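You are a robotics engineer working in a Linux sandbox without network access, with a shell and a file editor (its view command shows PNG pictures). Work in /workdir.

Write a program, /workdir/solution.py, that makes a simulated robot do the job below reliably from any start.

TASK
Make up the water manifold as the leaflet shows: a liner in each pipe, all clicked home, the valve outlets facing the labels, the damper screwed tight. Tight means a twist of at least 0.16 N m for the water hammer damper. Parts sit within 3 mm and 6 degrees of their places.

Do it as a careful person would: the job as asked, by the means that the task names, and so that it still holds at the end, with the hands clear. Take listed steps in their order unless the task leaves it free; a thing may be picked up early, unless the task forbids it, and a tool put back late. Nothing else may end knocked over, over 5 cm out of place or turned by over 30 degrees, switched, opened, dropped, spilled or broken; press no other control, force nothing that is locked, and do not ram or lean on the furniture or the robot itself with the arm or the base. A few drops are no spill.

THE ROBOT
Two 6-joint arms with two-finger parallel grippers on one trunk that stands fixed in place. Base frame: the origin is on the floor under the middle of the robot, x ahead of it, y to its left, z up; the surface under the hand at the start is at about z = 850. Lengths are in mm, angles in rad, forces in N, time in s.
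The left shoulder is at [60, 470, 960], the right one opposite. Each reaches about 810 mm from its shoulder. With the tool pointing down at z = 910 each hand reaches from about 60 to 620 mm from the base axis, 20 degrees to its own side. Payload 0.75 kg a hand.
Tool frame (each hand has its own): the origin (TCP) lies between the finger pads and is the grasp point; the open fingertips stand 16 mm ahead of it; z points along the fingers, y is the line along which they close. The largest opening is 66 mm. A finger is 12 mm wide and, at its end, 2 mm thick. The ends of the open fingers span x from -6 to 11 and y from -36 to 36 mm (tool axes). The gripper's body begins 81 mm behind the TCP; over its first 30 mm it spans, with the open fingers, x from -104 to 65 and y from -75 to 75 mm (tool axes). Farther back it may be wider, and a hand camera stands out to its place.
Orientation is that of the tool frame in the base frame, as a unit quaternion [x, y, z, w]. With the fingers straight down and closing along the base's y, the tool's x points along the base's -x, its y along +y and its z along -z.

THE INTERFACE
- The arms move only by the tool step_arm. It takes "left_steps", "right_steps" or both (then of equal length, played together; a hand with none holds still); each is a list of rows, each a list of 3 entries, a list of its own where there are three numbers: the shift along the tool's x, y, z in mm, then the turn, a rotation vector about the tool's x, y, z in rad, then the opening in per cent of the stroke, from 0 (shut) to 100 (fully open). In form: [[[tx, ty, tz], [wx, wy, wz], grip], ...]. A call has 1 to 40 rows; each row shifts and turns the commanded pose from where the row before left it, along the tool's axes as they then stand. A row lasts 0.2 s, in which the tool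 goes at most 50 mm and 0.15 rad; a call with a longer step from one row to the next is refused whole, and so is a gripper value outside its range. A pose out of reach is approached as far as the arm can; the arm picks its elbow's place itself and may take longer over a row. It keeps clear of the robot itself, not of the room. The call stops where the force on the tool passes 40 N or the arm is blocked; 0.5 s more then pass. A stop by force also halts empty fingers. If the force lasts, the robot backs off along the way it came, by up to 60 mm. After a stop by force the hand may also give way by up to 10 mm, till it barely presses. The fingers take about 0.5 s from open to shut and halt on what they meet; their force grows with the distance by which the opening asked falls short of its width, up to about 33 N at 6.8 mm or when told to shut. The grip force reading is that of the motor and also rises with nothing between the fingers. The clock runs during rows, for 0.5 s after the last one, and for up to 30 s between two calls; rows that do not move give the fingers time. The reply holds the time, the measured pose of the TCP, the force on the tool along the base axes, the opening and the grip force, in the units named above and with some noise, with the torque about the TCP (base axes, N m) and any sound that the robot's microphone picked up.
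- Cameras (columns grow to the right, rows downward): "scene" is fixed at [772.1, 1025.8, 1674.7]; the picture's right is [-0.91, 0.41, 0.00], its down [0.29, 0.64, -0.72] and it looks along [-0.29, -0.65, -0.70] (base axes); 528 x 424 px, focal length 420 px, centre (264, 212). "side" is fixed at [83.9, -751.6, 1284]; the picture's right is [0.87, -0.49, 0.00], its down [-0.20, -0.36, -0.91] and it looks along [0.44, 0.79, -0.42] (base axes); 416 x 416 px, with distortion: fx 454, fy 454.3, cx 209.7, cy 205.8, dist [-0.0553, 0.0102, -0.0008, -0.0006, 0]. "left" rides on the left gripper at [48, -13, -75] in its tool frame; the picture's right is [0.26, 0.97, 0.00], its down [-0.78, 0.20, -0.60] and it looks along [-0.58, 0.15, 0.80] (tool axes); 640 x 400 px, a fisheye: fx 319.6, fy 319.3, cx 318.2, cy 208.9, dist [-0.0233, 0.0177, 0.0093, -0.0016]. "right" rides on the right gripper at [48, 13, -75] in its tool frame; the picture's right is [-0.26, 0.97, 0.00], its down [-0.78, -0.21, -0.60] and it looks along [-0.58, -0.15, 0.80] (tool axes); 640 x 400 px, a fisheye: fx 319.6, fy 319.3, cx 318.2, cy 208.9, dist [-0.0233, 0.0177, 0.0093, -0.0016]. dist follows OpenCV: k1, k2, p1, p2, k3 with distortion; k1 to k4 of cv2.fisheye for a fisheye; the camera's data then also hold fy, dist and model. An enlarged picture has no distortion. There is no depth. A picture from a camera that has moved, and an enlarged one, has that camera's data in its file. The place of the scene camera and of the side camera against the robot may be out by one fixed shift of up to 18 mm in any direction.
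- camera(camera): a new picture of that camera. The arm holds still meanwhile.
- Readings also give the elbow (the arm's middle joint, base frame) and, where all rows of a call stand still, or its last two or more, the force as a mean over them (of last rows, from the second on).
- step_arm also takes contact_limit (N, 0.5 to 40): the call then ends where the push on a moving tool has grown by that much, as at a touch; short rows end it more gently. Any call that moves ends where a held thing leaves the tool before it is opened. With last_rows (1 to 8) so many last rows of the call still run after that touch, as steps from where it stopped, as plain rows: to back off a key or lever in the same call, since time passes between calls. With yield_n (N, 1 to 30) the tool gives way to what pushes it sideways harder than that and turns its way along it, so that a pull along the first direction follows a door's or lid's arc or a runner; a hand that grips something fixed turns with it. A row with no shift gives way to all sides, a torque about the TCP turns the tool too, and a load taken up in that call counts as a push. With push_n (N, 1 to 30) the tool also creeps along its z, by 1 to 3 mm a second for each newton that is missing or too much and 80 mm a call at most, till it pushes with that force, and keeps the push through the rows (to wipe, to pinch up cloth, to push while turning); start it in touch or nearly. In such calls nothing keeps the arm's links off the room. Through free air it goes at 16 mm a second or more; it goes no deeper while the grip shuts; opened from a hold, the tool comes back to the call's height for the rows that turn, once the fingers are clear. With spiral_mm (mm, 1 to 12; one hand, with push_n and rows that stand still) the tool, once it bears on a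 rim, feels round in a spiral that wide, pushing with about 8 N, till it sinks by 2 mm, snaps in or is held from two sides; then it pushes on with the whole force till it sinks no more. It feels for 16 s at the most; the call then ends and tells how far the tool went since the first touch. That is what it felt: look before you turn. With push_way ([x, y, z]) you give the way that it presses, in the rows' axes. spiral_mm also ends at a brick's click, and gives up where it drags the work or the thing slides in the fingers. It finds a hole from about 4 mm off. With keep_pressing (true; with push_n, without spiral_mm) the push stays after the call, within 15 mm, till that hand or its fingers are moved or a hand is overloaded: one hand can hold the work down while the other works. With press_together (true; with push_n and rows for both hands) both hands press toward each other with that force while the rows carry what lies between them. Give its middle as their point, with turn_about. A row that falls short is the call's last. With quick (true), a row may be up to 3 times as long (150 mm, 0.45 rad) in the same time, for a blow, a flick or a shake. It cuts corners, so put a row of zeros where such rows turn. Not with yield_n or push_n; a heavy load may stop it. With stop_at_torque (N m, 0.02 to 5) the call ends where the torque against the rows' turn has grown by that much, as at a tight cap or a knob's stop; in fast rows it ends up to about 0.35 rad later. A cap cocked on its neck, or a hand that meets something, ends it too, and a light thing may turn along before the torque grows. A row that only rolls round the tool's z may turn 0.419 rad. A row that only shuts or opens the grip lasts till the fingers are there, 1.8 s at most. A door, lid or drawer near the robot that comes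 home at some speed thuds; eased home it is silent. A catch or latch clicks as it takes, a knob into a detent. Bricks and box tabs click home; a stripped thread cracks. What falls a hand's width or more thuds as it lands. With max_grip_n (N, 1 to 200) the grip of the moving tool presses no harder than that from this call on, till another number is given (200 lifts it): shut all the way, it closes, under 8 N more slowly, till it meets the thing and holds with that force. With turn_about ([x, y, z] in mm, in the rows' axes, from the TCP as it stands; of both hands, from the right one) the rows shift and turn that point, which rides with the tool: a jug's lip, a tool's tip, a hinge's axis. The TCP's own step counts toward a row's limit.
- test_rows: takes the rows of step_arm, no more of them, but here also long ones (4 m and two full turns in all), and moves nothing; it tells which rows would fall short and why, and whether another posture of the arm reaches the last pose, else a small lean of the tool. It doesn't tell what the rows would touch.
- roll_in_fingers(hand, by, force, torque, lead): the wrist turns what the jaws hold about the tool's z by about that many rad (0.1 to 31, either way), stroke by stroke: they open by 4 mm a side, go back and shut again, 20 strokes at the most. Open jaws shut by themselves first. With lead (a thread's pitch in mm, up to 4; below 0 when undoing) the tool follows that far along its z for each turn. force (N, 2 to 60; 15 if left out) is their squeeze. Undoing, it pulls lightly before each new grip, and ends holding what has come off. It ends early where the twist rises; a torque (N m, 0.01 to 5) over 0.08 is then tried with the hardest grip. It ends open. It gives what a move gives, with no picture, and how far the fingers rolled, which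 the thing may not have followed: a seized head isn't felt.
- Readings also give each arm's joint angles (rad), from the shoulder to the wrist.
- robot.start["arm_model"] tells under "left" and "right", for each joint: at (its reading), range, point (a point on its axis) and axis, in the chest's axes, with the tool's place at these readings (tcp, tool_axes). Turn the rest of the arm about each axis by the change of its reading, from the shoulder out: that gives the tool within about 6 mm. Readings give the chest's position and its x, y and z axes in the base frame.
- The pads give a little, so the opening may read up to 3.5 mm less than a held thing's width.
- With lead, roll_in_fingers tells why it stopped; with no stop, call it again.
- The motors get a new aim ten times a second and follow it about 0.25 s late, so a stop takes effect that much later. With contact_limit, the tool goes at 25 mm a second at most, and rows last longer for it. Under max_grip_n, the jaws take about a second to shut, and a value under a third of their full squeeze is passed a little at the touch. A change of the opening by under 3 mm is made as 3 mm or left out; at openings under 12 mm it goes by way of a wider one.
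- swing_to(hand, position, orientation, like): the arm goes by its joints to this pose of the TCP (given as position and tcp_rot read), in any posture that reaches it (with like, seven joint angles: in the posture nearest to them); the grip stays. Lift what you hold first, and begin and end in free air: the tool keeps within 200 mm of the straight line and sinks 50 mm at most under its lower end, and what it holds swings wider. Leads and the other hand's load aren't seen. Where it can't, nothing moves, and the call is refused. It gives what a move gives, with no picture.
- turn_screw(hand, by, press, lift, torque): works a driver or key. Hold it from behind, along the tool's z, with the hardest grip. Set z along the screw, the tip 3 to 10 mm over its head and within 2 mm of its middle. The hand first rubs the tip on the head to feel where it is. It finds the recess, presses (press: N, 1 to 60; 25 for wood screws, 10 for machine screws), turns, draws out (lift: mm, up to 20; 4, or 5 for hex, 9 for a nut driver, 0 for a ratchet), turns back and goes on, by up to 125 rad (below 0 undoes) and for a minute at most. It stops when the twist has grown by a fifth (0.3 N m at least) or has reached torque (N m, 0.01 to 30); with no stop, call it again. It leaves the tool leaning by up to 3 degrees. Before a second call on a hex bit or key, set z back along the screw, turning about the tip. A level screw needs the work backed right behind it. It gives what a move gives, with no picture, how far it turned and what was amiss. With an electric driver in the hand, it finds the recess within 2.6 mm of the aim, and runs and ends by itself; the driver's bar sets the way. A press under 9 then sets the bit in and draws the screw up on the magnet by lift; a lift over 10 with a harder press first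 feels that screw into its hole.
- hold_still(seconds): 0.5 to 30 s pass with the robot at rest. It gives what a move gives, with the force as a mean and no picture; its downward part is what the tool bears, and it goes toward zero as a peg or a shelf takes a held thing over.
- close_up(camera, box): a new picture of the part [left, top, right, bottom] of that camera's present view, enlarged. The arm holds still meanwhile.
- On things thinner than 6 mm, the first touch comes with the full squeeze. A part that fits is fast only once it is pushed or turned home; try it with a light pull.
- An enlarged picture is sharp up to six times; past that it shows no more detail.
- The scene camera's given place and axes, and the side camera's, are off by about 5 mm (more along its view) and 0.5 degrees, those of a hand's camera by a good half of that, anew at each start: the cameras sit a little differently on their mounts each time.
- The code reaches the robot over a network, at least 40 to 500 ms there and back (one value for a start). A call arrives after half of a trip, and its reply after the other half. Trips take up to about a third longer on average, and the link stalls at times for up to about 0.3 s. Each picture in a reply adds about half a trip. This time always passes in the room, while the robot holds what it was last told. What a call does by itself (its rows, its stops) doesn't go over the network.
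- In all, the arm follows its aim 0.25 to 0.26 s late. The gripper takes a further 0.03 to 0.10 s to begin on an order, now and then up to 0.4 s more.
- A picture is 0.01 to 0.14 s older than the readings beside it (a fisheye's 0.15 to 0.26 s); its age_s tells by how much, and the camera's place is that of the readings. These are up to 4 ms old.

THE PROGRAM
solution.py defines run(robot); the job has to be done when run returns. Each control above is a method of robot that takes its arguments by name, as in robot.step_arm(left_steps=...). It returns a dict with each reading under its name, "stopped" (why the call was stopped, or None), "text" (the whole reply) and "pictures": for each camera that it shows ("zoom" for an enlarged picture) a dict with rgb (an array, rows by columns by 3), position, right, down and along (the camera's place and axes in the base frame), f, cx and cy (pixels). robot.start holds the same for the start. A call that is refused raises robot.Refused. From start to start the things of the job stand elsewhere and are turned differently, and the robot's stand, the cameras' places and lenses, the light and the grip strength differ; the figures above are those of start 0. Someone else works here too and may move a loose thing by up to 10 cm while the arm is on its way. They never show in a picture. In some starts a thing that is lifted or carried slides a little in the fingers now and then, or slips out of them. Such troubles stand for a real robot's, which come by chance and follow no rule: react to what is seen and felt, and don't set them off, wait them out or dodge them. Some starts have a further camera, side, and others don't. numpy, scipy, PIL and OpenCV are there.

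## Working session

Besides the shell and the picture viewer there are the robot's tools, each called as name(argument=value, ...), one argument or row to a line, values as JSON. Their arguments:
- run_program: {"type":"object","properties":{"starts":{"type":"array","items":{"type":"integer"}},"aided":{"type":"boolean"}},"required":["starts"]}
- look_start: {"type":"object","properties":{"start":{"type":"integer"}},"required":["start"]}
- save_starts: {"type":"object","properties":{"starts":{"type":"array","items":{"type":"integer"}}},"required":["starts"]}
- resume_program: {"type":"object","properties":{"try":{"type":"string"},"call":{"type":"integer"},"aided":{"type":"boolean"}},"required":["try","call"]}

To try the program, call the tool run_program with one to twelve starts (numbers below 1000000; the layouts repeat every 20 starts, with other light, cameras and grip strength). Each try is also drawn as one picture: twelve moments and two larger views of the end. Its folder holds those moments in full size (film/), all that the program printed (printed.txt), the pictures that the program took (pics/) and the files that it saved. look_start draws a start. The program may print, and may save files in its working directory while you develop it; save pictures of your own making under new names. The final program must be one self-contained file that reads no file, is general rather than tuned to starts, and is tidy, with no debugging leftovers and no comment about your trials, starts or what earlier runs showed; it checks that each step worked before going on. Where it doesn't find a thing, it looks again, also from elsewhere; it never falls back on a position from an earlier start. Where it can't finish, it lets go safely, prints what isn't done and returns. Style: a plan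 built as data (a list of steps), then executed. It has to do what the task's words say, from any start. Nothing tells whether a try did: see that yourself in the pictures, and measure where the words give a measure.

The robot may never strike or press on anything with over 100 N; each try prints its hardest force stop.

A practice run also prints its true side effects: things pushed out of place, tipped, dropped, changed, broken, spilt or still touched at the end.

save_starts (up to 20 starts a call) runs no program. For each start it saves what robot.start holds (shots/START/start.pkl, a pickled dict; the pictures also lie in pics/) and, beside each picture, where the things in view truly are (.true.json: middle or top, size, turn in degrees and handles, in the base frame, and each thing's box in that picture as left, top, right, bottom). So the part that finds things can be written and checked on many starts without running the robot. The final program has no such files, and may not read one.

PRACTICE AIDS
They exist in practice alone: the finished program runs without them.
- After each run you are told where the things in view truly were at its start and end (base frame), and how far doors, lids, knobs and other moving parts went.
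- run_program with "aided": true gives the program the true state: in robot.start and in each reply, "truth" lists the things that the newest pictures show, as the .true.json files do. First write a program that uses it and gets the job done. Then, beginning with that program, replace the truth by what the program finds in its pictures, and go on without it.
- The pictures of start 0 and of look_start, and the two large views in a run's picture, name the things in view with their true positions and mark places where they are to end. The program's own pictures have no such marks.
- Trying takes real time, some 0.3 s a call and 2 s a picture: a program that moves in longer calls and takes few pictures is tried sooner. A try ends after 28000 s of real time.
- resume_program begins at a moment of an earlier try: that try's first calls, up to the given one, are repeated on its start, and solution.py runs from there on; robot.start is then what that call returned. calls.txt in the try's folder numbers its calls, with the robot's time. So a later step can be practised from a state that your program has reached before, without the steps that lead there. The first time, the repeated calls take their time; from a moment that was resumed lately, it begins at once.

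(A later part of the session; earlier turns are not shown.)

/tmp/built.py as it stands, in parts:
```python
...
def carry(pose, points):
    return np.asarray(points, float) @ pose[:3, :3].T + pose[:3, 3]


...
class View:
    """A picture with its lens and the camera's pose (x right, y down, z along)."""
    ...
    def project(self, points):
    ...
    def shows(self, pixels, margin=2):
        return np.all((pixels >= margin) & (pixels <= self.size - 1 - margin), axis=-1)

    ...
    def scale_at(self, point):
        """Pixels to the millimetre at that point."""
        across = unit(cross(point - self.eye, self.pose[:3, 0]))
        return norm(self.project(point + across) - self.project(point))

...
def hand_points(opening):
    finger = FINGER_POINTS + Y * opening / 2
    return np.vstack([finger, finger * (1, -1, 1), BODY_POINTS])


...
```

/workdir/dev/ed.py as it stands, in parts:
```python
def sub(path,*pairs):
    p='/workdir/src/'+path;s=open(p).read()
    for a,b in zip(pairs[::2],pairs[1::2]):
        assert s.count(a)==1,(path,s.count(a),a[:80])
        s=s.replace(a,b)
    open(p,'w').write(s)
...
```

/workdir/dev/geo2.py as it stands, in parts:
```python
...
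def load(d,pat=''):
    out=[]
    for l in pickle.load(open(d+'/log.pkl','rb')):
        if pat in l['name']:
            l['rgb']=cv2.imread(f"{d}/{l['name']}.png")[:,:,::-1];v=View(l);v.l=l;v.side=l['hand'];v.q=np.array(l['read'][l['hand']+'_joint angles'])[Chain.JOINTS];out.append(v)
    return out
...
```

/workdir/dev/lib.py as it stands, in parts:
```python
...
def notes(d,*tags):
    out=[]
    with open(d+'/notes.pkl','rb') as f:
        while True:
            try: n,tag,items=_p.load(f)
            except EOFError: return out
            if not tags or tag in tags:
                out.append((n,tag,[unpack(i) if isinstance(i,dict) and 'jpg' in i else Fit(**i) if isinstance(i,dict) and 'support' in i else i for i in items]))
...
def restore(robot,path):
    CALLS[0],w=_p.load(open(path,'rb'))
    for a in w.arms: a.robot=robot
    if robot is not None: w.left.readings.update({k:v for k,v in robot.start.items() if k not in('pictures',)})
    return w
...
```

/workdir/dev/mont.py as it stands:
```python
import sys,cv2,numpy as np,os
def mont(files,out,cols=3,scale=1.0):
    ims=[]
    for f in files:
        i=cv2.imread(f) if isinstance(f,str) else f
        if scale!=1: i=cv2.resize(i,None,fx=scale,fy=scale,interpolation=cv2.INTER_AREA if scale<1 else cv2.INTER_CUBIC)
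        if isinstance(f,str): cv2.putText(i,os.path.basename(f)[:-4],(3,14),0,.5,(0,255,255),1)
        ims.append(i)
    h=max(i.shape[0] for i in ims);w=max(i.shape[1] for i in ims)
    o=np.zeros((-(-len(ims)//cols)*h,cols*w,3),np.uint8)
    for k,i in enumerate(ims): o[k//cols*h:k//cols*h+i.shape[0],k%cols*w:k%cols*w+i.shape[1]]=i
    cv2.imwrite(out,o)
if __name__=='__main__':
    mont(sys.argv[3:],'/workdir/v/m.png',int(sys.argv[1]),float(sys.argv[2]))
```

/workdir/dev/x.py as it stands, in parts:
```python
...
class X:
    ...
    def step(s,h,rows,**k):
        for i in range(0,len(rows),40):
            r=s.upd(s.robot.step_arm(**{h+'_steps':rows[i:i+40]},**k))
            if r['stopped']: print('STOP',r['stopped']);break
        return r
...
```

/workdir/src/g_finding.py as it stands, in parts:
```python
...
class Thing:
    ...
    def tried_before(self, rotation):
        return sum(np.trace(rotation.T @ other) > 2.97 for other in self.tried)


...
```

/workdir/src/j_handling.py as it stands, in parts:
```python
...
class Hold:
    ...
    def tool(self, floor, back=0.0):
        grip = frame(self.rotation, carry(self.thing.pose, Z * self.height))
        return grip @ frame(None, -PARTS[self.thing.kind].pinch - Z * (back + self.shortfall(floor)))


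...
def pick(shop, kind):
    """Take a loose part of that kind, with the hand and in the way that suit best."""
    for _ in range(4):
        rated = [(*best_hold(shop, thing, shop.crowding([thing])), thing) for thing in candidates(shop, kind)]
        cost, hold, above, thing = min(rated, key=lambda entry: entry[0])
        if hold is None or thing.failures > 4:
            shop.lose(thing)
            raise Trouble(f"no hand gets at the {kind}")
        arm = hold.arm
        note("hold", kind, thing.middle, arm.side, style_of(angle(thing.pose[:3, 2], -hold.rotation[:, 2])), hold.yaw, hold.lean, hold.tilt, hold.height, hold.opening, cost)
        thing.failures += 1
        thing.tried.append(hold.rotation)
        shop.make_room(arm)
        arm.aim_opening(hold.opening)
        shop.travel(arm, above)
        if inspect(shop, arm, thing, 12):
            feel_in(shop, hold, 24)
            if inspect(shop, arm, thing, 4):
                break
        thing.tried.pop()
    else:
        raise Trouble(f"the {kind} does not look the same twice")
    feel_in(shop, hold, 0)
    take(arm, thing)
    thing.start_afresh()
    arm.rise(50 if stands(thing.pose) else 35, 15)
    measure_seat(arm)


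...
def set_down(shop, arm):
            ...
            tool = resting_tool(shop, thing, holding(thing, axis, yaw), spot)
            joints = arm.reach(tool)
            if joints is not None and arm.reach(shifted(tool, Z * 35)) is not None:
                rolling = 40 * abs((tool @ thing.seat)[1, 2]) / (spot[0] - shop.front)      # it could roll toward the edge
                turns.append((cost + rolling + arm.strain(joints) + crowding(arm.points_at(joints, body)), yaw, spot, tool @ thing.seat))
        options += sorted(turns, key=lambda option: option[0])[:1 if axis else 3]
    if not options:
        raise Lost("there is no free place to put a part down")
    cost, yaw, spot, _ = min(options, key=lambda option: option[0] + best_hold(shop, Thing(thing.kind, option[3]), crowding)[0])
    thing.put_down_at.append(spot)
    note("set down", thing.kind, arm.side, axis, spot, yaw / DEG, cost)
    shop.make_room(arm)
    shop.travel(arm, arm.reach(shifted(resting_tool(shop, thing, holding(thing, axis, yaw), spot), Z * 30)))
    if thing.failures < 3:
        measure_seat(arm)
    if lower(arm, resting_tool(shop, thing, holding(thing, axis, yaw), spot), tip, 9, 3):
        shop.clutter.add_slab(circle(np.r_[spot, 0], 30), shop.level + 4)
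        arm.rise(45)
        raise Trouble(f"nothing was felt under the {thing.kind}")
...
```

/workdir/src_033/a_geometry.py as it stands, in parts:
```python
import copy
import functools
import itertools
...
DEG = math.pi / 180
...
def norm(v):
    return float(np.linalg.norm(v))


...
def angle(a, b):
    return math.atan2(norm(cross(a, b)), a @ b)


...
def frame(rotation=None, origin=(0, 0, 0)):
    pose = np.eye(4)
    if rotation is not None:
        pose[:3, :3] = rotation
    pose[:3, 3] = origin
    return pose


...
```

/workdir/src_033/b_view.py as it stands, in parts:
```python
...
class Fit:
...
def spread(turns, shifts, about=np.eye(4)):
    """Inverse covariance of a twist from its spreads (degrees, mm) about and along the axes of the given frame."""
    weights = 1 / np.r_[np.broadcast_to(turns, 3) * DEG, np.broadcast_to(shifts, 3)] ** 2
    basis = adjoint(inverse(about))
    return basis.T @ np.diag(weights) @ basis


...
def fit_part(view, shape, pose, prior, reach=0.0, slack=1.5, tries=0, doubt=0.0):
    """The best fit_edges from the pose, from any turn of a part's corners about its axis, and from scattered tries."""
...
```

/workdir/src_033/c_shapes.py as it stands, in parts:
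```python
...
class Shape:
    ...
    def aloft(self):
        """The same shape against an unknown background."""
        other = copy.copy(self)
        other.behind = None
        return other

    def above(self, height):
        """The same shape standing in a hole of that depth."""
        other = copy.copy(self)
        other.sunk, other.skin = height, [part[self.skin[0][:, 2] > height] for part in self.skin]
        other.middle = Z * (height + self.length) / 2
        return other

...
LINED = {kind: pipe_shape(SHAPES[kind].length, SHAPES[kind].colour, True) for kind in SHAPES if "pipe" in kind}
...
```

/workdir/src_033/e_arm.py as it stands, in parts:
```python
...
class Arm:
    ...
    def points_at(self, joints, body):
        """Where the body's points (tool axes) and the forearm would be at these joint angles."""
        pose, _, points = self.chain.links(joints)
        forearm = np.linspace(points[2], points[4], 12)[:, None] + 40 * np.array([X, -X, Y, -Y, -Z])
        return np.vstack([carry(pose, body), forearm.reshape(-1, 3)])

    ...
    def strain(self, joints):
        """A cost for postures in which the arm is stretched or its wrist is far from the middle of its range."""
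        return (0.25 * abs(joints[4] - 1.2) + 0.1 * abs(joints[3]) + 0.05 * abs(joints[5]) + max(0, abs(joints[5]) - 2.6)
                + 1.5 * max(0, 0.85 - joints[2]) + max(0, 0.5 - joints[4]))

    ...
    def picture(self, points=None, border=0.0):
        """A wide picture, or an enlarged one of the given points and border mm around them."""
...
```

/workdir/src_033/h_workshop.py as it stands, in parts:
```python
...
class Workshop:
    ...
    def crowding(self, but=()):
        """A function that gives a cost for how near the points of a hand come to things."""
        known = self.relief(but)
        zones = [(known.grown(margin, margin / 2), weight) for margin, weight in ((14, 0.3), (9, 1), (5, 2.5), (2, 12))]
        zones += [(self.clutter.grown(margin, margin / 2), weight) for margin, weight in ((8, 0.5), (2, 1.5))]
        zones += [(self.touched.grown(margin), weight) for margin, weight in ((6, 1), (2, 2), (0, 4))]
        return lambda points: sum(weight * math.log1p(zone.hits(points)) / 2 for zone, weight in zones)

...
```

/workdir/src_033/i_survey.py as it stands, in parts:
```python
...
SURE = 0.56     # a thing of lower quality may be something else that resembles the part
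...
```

```bash
cd /workdir; sed -n 30,190p src/a_geometry.py; cat src/f_calibration.py; sed -n 1,27p src/b_view.py
```

```text
TROUBLES = (Trouble, ArithmeticError, LookupError, ValueError, cv2.error)


def vec(*values):
    return np.array(values, float)


def unit(v):
    return v / np.sqrt((v * v).sum(-1, keepdims=True) + 1e-24)


def cross(a, b):
    return a[..., [1, 2, 0]] * b[..., [2, 0, 1]] - a[..., [2, 0, 1]] * b[..., [1, 2, 0]]


def norm(v):
    return float(np.linalg.norm(v))


def turn(rotvec):
    return cv2.Rodrigues(np.asarray(rotvec, float))[0]


def rotvec(rotation):
    return Rotation.from_matrix(rotation).as_rotvec()


def turn_onto(a, b):
    """The smallest rotation that takes direction a to direction b."""
    axis = cross(a, b)
    return turn(unit(axis) * math.atan2(norm(axis), a @ b))


def angle(a, b):
    return math.atan2(norm(cross(a, b)), a @ b)


def heading(v):
    return math.atan2(v[1], v[0])


def wrap(a):
    return (a + math.pi) % (2 * math.pi) - math.pi


def frame(rotation=None, origin=(0, 0, 0)):
    pose = np.eye(4)
    if rotation is not None:
        pose[:3, :3] = rotation
    pose[:3, 3] = origin
    return pose


def inverse(pose):
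    return frame(pose[:3, :3].T, -pose[:3, :3].T @ pose[:3, 3])


def carry(pose, points):
    return np.asarray(points, float) @ pose[:3, :3].T + pose[:3, 3]


def shifted(pose, shift):
    return frame(pose[:3, :3], pose[:3, 3] + shift)


def from_twist(twist):
    return frame(turn(twist[:3]), twist[3:])


def to_twist(pose):
    return np.r_[rotvec(pose[:3, :3]), pose[:3, 3]]


def adjoint(pose):
    """Takes a twist from the pose's own frame to the outer one."""
    rotation = pose[:3, :3]
    return np.block([[rotation, np.zeros((3, 3))], [cross(pose[:3, 3], rotation.T).T, rotation]])


def blend(a, b, share):
    """The pose that lies the given share of the way from a to b."""
    return a @ from_twist(to_twist(inverse(a) @ b) * share)


def stands(pose):
    return abs(pose[2, 2]) > 0.95


def circle(middle, radius, count=12):
    around = np.arange(count) * 2 * math.pi / count
    return middle + radius * np.c_[np.cos(around), np.sin(around), 0 * around]


class Chain:
    """One arm's six joints, as the robot describes them."""

    JOINTS = [0, 1, 3, 4, 5, 6]

    def __init__(self, start, side):
        model = start["arm_model"][side]
        chest = frame(np.array(start["chest axes"]).T, start["chest position"])
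        self.home = np.array(model["at"])[self.JOINTS]
        self.low, self.high = np.array(model["range"])[self.JOINTS].T
        self.points = carry(chest, np.array(model["point"])[self.JOINTS])
        self.axes = unit(np.array(model["axis"])[self.JOINTS] @ chest[:3, :3].T)
        axes = Rotation.from_matrix(chest[:3, :3] @ np.array(model["tool_axes"]).T).as_matrix()
        self.tool = frame(axes, carry(chest, model["tcp"]))

    def links(self, joints):
        """The tool's pose, and each joint's axis and a point on it."""
        rotation, shift = np.eye(3), np.zeros(3)
        axes, points = np.empty((6, 3)), np.empty((6, 3))
        for i in range(6):
            axes[i], points[i] = rotation @ self.axes[i], rotation @ self.points[i] + shift
            rotation = rotation @ turn(self.axes[i] * (joints[i] - self.home[i]))
            shift = points[i] - rotation @ self.points[i]
        return frame(rotation, shift) @ self.tool, axes, points

    def pose(self, joints):
        return self.links(joints)[0]

    def solve(self, goal, joints):
        """Joint angles near the given ones that reach the goal, or None."""
        joints = np.array(joints, float)
        for _ in range(40):
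            pose, axes, points = self.links(joints)
            error = np.r_[(goal[:3, 3] - pose[:3, 3]) / 200, rotvec(goal[:3, :3] @ pose[:3, :3].T)]
            if norm(error) < 1e-4:
                return joints
            jacobian = np.r_[cross(axes, pose[:3, 3] - points).T / 200, axes.T]
            step = np.linalg.solve(jacobian.T @ jacobian + 1e-4 * np.eye(6), jacobian.T @ error)
            joints = np.clip(joints + step / max(1, np.abs(step).max() / 0.4), self.low, self.high)
        return None

    def guess(self, goal):
        """Joint angles that reach the goal with the elbow up and the wrist bent downward, or None."""
        shoulder, elbow, wrist = self.points[[1, 2, 4]]
        upper, fore = norm(elbow - shoulder), norm(wrist - elbow)
        now, then = wrist - shoulder, carry(goal @ inverse(self.tool), wrist) - shoulder
        if not 120 < norm(then) < upper + fore - 0.5:
            return None

        def bend(span):
            return math.acos((span ** 2 - upper ** 2 - fore ** 2) / (2 * upper * fore))

        def lean(v):
            return math.atan2(math.hypot(*v[:2]), v[2]) - math.asin(fore * math.sin(bend(norm(v))) / norm(v))

        joints = self.home + (wrap(heading(then) - heading(now)) * self.axes[0, 2], lean(then) - lean(now),
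                              bend(norm(then)) - bend(norm(now)), 0, 0, 0)
        pose, axes, points = self.links(joints)
        onward = unit(points[4] - points[3])
        joints[3] += math.atan2(cross(pose[:3, 2], goal[:3, 2]) @ axes[3],
                                cross(pose[:3, 2], onward) @ cross(goal[:3, 2], onward))
        joints[4] += angle(onward, goal[:3, 2]) - angle(onward, pose[:3, 2])
        pose, axes, _ = self.links(joints)
        joints[5] += math.atan2(cross(pose[:3, 0], goal[:3, 0]) @ axes[5], pose[:3, 0] @ goal[:3, 0])
        return wrap(joints)


# ---------------------------------------------------------------- calibration

BENCH = 850.0       # about; the calibration finds the level


class Calibration:
    """Finds the manifold's pose and each arm's joint and camera errors from views of the manifold."""

    SPREAD = np.r_[[2 * DEG] * 6, [0.3 * DEG] * 3, [2.5] * 3]

    def __init__(self, arms, manifold):
        self.arms, self.manifold, self.sightings = arms, manifold, []

    def add(self, view, fit):
        camera = inverse(fit.pose) @ view.pose
        lever = adjoint(camera)
        noise = 2 * np.linalg.inv(fit.information + spread(10, 50)) + lever @ np.linalg.inv(spread(0.08, 0.2)) @ lever.T
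        seat = inverse(view.arm.chain.pose(view.joints)) @ view.told
        self.sightings.append((view, camera, np.linalg.cholesky(np.linalg.inv(noise)).T, seat))
        self.solve()

    def solve(self):
        def unpack(x):
            errors = dict(zip(self.arms, x[4:].reshape(-1, 12) * self.SPREAD))
            return frame(turn(Z * x[3] * DEG), x[:3]), errors

        def misses(x):
            manifold, errors = unpack(x)
            rows = [x[4:], [(x[2] - BENCH) / 3]]
            for view, camera, weight, seat in self.sightings:
                error = errors[view.arm]
                expected = view.arm.chain.pose(view.joints + error[:6]) @ seat @ from_twist(error[6:])
                rows.append(weight @ to_twist(camera @ inverse(expected) @ manifold))
            return np.concatenate(rows)

        first = np.concatenate([self.manifold[:3, 3], [heading(self.manifold[:3, 0]) / DEG]]
                               + [np.r_[arm.offsets, arm.twist] / self.SPREAD for arm in self.arms])
        self.manifold, errors = unpack(least_squares(misses, first, loss="soft_l1", f_scale=2, ftol=1e-4).x)
        for arm in self.arms:
            arm.offsets, arm.twist = errors[arm][:6], errors[arm][6:]


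# ---------------------------------------------------------------- pictures

EDGE_HALF = 0.035       # tone step a pixel at which an edge counts by half


class View:
    """A picture with its lens and the camera's pose (x right, y down, z along)."""

    def __init__(self, picture, pose=None):
        self.rgb = picture["rgb"]
        self.focal = vec(picture["f"], picture.get("fy", picture["f"]))
        self.middle = vec(picture["cx"], picture["cy"]) - 0.5
        self.fisheye = picture["dist"] if picture.get("model") == "fisheye" else None
        axes = np.c_[picture["right"], picture["down"], picture["along"]]
        self.told = frame(Rotation.from_matrix(axes).as_matrix(), picture["position"])
        self.pose = self.told if pose is None else pose
        self.size = vec(self.rgb.shape[1], self.rgb.shape[0])
        self.hand = None        # (tool pose, opening) of the hand that carries the camera
        self.screens = []       # things that hide what is behind them, as (shape, pose)

    @property
    def eye(self):
        return self.pose[:3, 3]

    @functools.lru_cache(maxsize=7)
```

```bash
cd /workdir; grep -n '.\{131,\}' src/*.py | grep -v "note(" ; cat > /tmp/t.py <<'EOF'
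import sys;sys.path.insert(0,'/workdir/dev')
from lib import *
from mont import mont
import glob
ims=[]
for d in sorted(glob.glob('runs/033_*'))[:6]:
    shop=restore(None,d+'/cp_0.pkl')
    n,tag,it=notes(d,'leaflet')[0]
    v=it[2]
    P=carry(shop.leaflet,[vec(0,y,0)+s*LEAFLET.SLOPE for y,s in ((240,1),(0,1),(0,0),(240,0))])
    print(d,v.project(P).round())
EOF
sed -n '/^class Leaflet/,$p' src/c_shapes.py; ls runs/033_start40/pics | sed -n '1,6p'; ls start0/pics; ls v | head -50
```

```text
src/b_view.py:218:        result = Fit(pose, float(np.average(found, weights=lengths)), float(lengths.sum()), information, 0.004 * gone @ prior @ gone)
src/c_shapes.py:335:            for start, line, outward in ((step.high, -X * size, Y), (step.high, -Y * size, X), (step.high - Y * size, -X * size, -Y)):
src/e_arm.py:169:        dense = np.vstack([np.linspace(a, b, 2 + int(np.abs(b - a).max() / 0.02))[:-1] for a, b in zip(path, path[1:])] + [path[-1]])
src/g_finding.py:70:    maps = {"white": neutral * (1 - dark), "grey": neutral, "steel": neutral, "mirror": neutral, "dark": dark * (0.4 + 0.6 * neutral)}
src/g_finding.py:294:        shared, most = (cv2.GaussianBlur(part * (count > 1.9), (0, 0), 2) for part in (summed ** 2 - squared, (count - 1) * squared))
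src/h_workshop.py:97:            free = [[i for i, joints in enumerate(rungs) if grown.gap(arm.points_at(joints, body)) > margin] for rungs in (up, down)]
src/i_survey.py:164:            things[0].quality -= 0.1 * sum(lost.quality < SURE and norm(lost.middle - things[0].middle) < 40 for lost in shop.lost)
src/j_handling.py:112:    bodies = [(opening, extra, np.vstack([hand_points(opening) - Z * back for back in (0, 25, 60)])) for opening, extra in bodies.items()]
src/j_handling.py:381:                turns.append((cost + rolling + arm.strain(joints) + crowding(arm.points_at(joints, body)), yaw, spot, tool @ thing.seat))
src/k_fitting.py:126:        cost = crowding(arm.points_at(home, hand_points(arm.opening + SPARE))) + arm.strain(home) + 0.6 * thing.tried_before(tool[:3, :3])
src/k_fitting.py:260:            options.append((crowding(carry(hold.tool(shop.level), hand_points(hold.opening))) + arm.strain(joints) - yaw, hold, joints))
src/k_fitting.py:354:    shop.face(arm, carry(shop.manifold, (-10, along, 0.7 * top)), 150 + 0.6 * top, lambda sight: 2 * angle(sight, wanted), (0, -20, 20))
src/k_fitting.py:381:        lined, bare = (fit_part(view, shape.aloft().above(stack[0].shape.length - 6), base @ stack[0].place, spread(0.3, 0.8), 2, tries=6)
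class Leaflet:
    """The page on its stand. The origin is its lower right corner, it runs along +y and leans back toward +x."""

    SLOPE = vec(148, 0, 268)    # from the lower edge to the upper one
    WIDTH = 440.0
    middle = SLOPE / 2
    foot = Block((0, 0, 0), (192, WIDTH, 5))

    def __init__(self):
        self.blocks = [self.foot] + [Block((x - 4, 0, 0), (x + 4, self.WIDTH, 8 + x * self.SLOPE[2] / self.SLOPE[0]))
                                     for x in range(0, 152, 4)]
        up = unit(self.SLOPE)
        self.rows = np.vstack([line_rows(start, line, outward, cue("white", behind), 70) for start, line, outward, behind in
                               ((0, self.SLOPE, -Y, None), (0, Y * 240, -up, "wood"), (self.SLOPE, Y * 240, up, None))])

    def edges(self, eye):
        return np.split(self.rows, 4, axis=1)

    def hides(self, points, eye):
        front = unit(cross(self.SLOPE, Y))
        return crosses(np.array([(*front, 3), (*-front, 9), (0, -1, 0, 3), (0, 1, 0, self.WIDTH), (0, 0, -1, 0),
                                 (0, 0, 1, self.SLOPE[2])]), eye, points) | self.foot.hides(points, eye)
000_left.json
000_left.png
000_right.json
000_right.png
000_scene.json
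000_scene.png
000_left.json
000_left.png
000_right.json
000_right.png
000_scene.json
000_scene.png
000_side.json
000_side.png
a.png
b.png
l.png
leaf.png
m.png
m1.png
m2.png
sc0.png
sc1.png
```

```bash
cd /workdir; cat > /tmp/t.py <<'EOF'
import sys;sys.path.insert(0,'/workdir/dev')
from lib import *
import glob,json
ims=[]
for d in sorted(glob.glob('runs/033_*'))[:6]:
    shop=restore(None,d+'/cp_0.pkl')
    if shop.leaflet is None: print(d,'no leaflet');continue
    u,w=np.meshgrid(np.linspace(440,0,620),np.linspace(1,0,430))
    P=carry(shop.leaflet,(u[...,None]*Y+w[...,None]*LEAFLET.SLOPE).reshape(-1,3))
    best=None
    for j in sorted(glob.glob(d+'/pics/*_left.json')):
        c=json.load(open(j))
        try:
            c['rgb']=cv2.imread(j[:-4]+'png');v=View(c)
        except Exception as e: print(e,c.keys());break
        px=v.project(P[::97]);ok=v.shows(px).mean();s=ok**3*v.scale_at(P.mean(0))
        if best is None or s>best[0]: best=(s,v)
    v=best[1];px=v.project(P).reshape(430,620,2).astype(np.float32)
    ims.append(cv2.remap(v.rgb,px[...,0],px[...,1],cv2.INTER_CUBIC))
cv2.imwrite('v/m.png',np.vstack([np.hstack(ims[i:i+2]) for i in range(0,len(ims)//2*2,2)]))
EOF
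python3 /tmp/t.py
```

```text
(no output)
```

View /workdir/v/m.png

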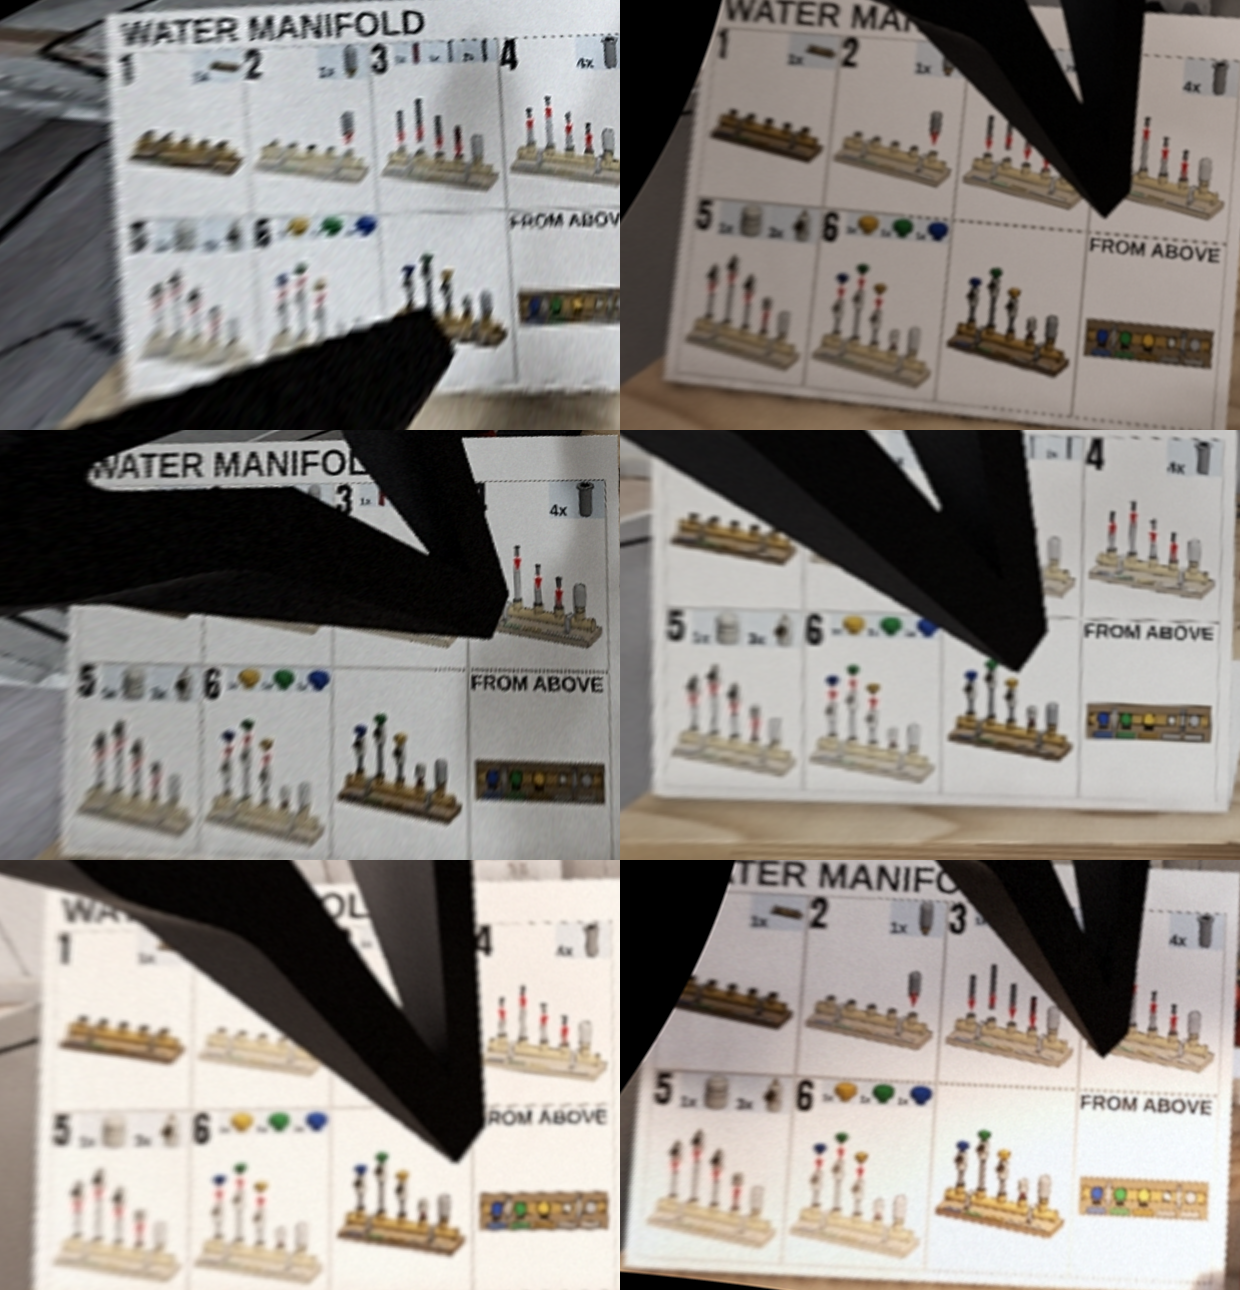

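View /workdir/v/leaf.png

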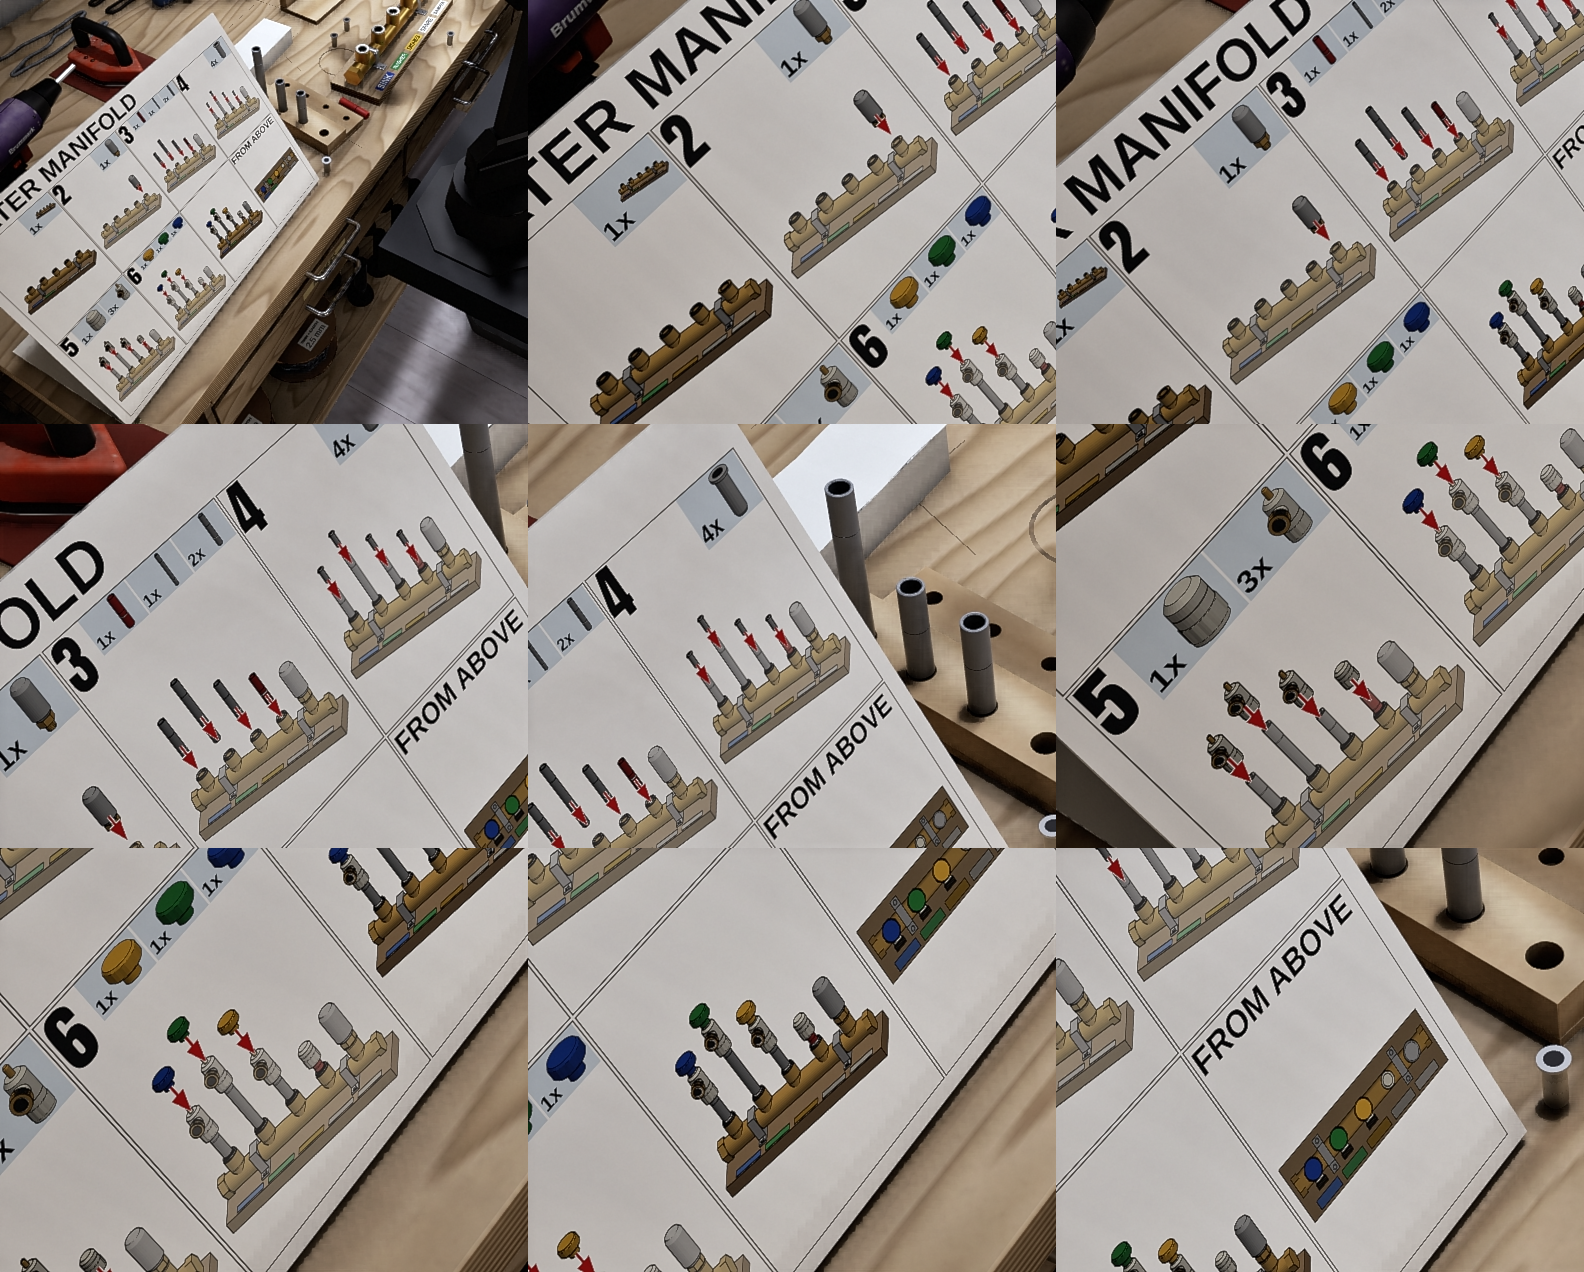

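```bash
cd /workdir; cat > /tmp/e3.py <<'EOF'
import sys; sys.path.insert(0,'/workdir/dev')
from ed import *
sub('a_geometry.py','import copy\n','''"""Make up the water manifold: damper, pipes, liners, stop end, valves and handwheels.

The hand cameras find each thing by fitting a model of it to the edges in their pictures. Views of the manifold
first calibrate both arms, a survey then finds the loose parts, and PLAN is carried out step by step: a part is
picked up, brought into the fitting hand by its top, measured in the fingers, fitted, and checked by sound or
twist and by a picture. Lengths are in mm, angles in rad, forces in N; a pose is a 4 x 4 matrix in the base frame.
"""

import copy
''')
sub('b_view.py','''        result = Fit(pose, float(np.average(found, weights=lengths)), float(lengths.sum()), information, 0.004 * gone @ prior @ gone)''',
'''        support = float(np.average(found, weights=lengths))
        result = Fit(pose, support, float(lengths.sum()), information, 0.004 * gone @ prior @ gone)''')
sub('c_shapes.py','''            for start, line, outward in ((step.high, -X * size, Y), (step.high, -Y * size, X), (step.high - Y * size, -X * size, -Y)):''',
'''            for start, line, outward in ((step.high, -X * size, Y), (step.high, -Y * size, X),
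                                         (step.high - Y * size, -X * size, -Y)):''')
sub('e_arm.py','''        dense = np.vstack([np.linspace(a, b, 2 + int(np.abs(b - a).max() / 0.02))[:-1] for a, b in zip(path, path[1:])] + [path[-1]])''',
'''        legs = [np.linspace(a, b, 2 + int(np.abs(b - a).max() / 0.02))[:-1] for a, b in zip(path, path[1:])]
        dense = np.vstack(legs + [path[-1]])''')
sub('g_finding.py','''"mirror": neutral, "dark": dark * (0.4 + 0.6 * neutral)}''','''"mirror": neutral,
            "dark": dark * (0.4 + 0.6 * neutral)}''',
'''(0, 0), 2) for part in (summed ** 2 - squared, (count - 1) * squared))''','''(0, 0), 2)
                        for part in (summed ** 2 - squared, (count - 1) * squared))''')
sub('h_workshop.py','''> margin] for rungs in (up, down)]''','''> margin]
                    for rungs in (up, down)]''')
sub('i_survey.py','''            things[0].quality -= 0.1 * sum(lost.quality < SURE and norm(lost.middle - things[0].middle) < 40 for lost in shop.lost)''',
'''            letdowns = sum(lost.quality < SURE and norm(lost.middle - things[0].middle) < 40 for lost in shop.lost)
            things[0].quality -= 0.1 * letdowns''')
sub('j_handling.py','''for back in (0, 25, 60)])) for opening, extra in bodies.items()]''','''for back in (0, 25, 60)]))
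              for opening, extra in bodies.items()]''',
'''                turns.append((cost + rolling + arm.strain(joints) + crowding(arm.points_at(joints, body)), yaw, spot, tool @ thing.seat))''',
'''                total = cost + rolling + arm.strain(joints) + crowding(arm.points_at(joints, body))
                turns.append((total, yaw, spot, tool @ thing.seat))''',
'''        cost, hold, above, thing = min(rated, key=lambda entry: entry[0])''','''        _, hold, above, thing = min(rated, key=lambda entry: entry[0])''',
'''hold.height, hold.opening, cost)''','''hold.height, hold.opening, min(r[0] for r in rated))''',
'''    cost, yaw, spot, _ = min(options, key=lambda option: option[0] + best_hold''','''    _, yaw, spot, _ = min(options, key=lambda option: option[0] + best_hold''',
'''spot, yaw / DEG, cost)''','''spot, yaw / DEG)''')
sub('k_fitting.py','''+ arm.strain(home) + 0.6 * thing.tried_before(tool[:3, :3])
''','''+ arm.strain(home)
        cost += 0.6 * thing.tried_before(tool[:3, :3])
''',
'''            options.append((crowding(carry(hold.tool(shop.level), hand_points(hold.opening))) + arm.strain(joints) - yaw, hold, joints))''',
'''            cost = crowding(carry(hold.tool(shop.level), hand_points(hold.opening))) + arm.strain(joints) - yaw
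            options.append((cost, hold, joints))''',
'''150 + 0.6 * top, lambda sight: 2 * angle(sight, wanted), (0, -20, 20))''','''150 + 0.6 * top,
              lambda sight: 2 * angle(sight, wanted), (0, -20, 20))''',
'''        lined, bare = (fit_part(view, shape.aloft().above(stack[0].shape.length - 6), base @ stack[0].place, spread(0.3, 0.8), 2, tries=6)
                       for shape in (LINED[stack[0].kind], stack[0].shape))''',
'''        pipe = stack[0]
        lined, bare = (fit_part(view, shape.aloft().above(pipe.shape.length - 6), base @ pipe.place, spread(0.3, 0.8), 2, tries=6)
                       for shape in (LINED[pipe.kind], pipe.shape))''')
EOF
python3 /tmp/e3.py; python3 dev/build.py; python3 dev/unused.py solution.py; python3 -c "import solution"; grep -n "open(\|np.load\|pickle\|truth" solution.py; cp solution.py built_034.py
```

```text
2781 lines
unused def run
unused arg edges eye
unused arg edges eye
long lines 0 130
```

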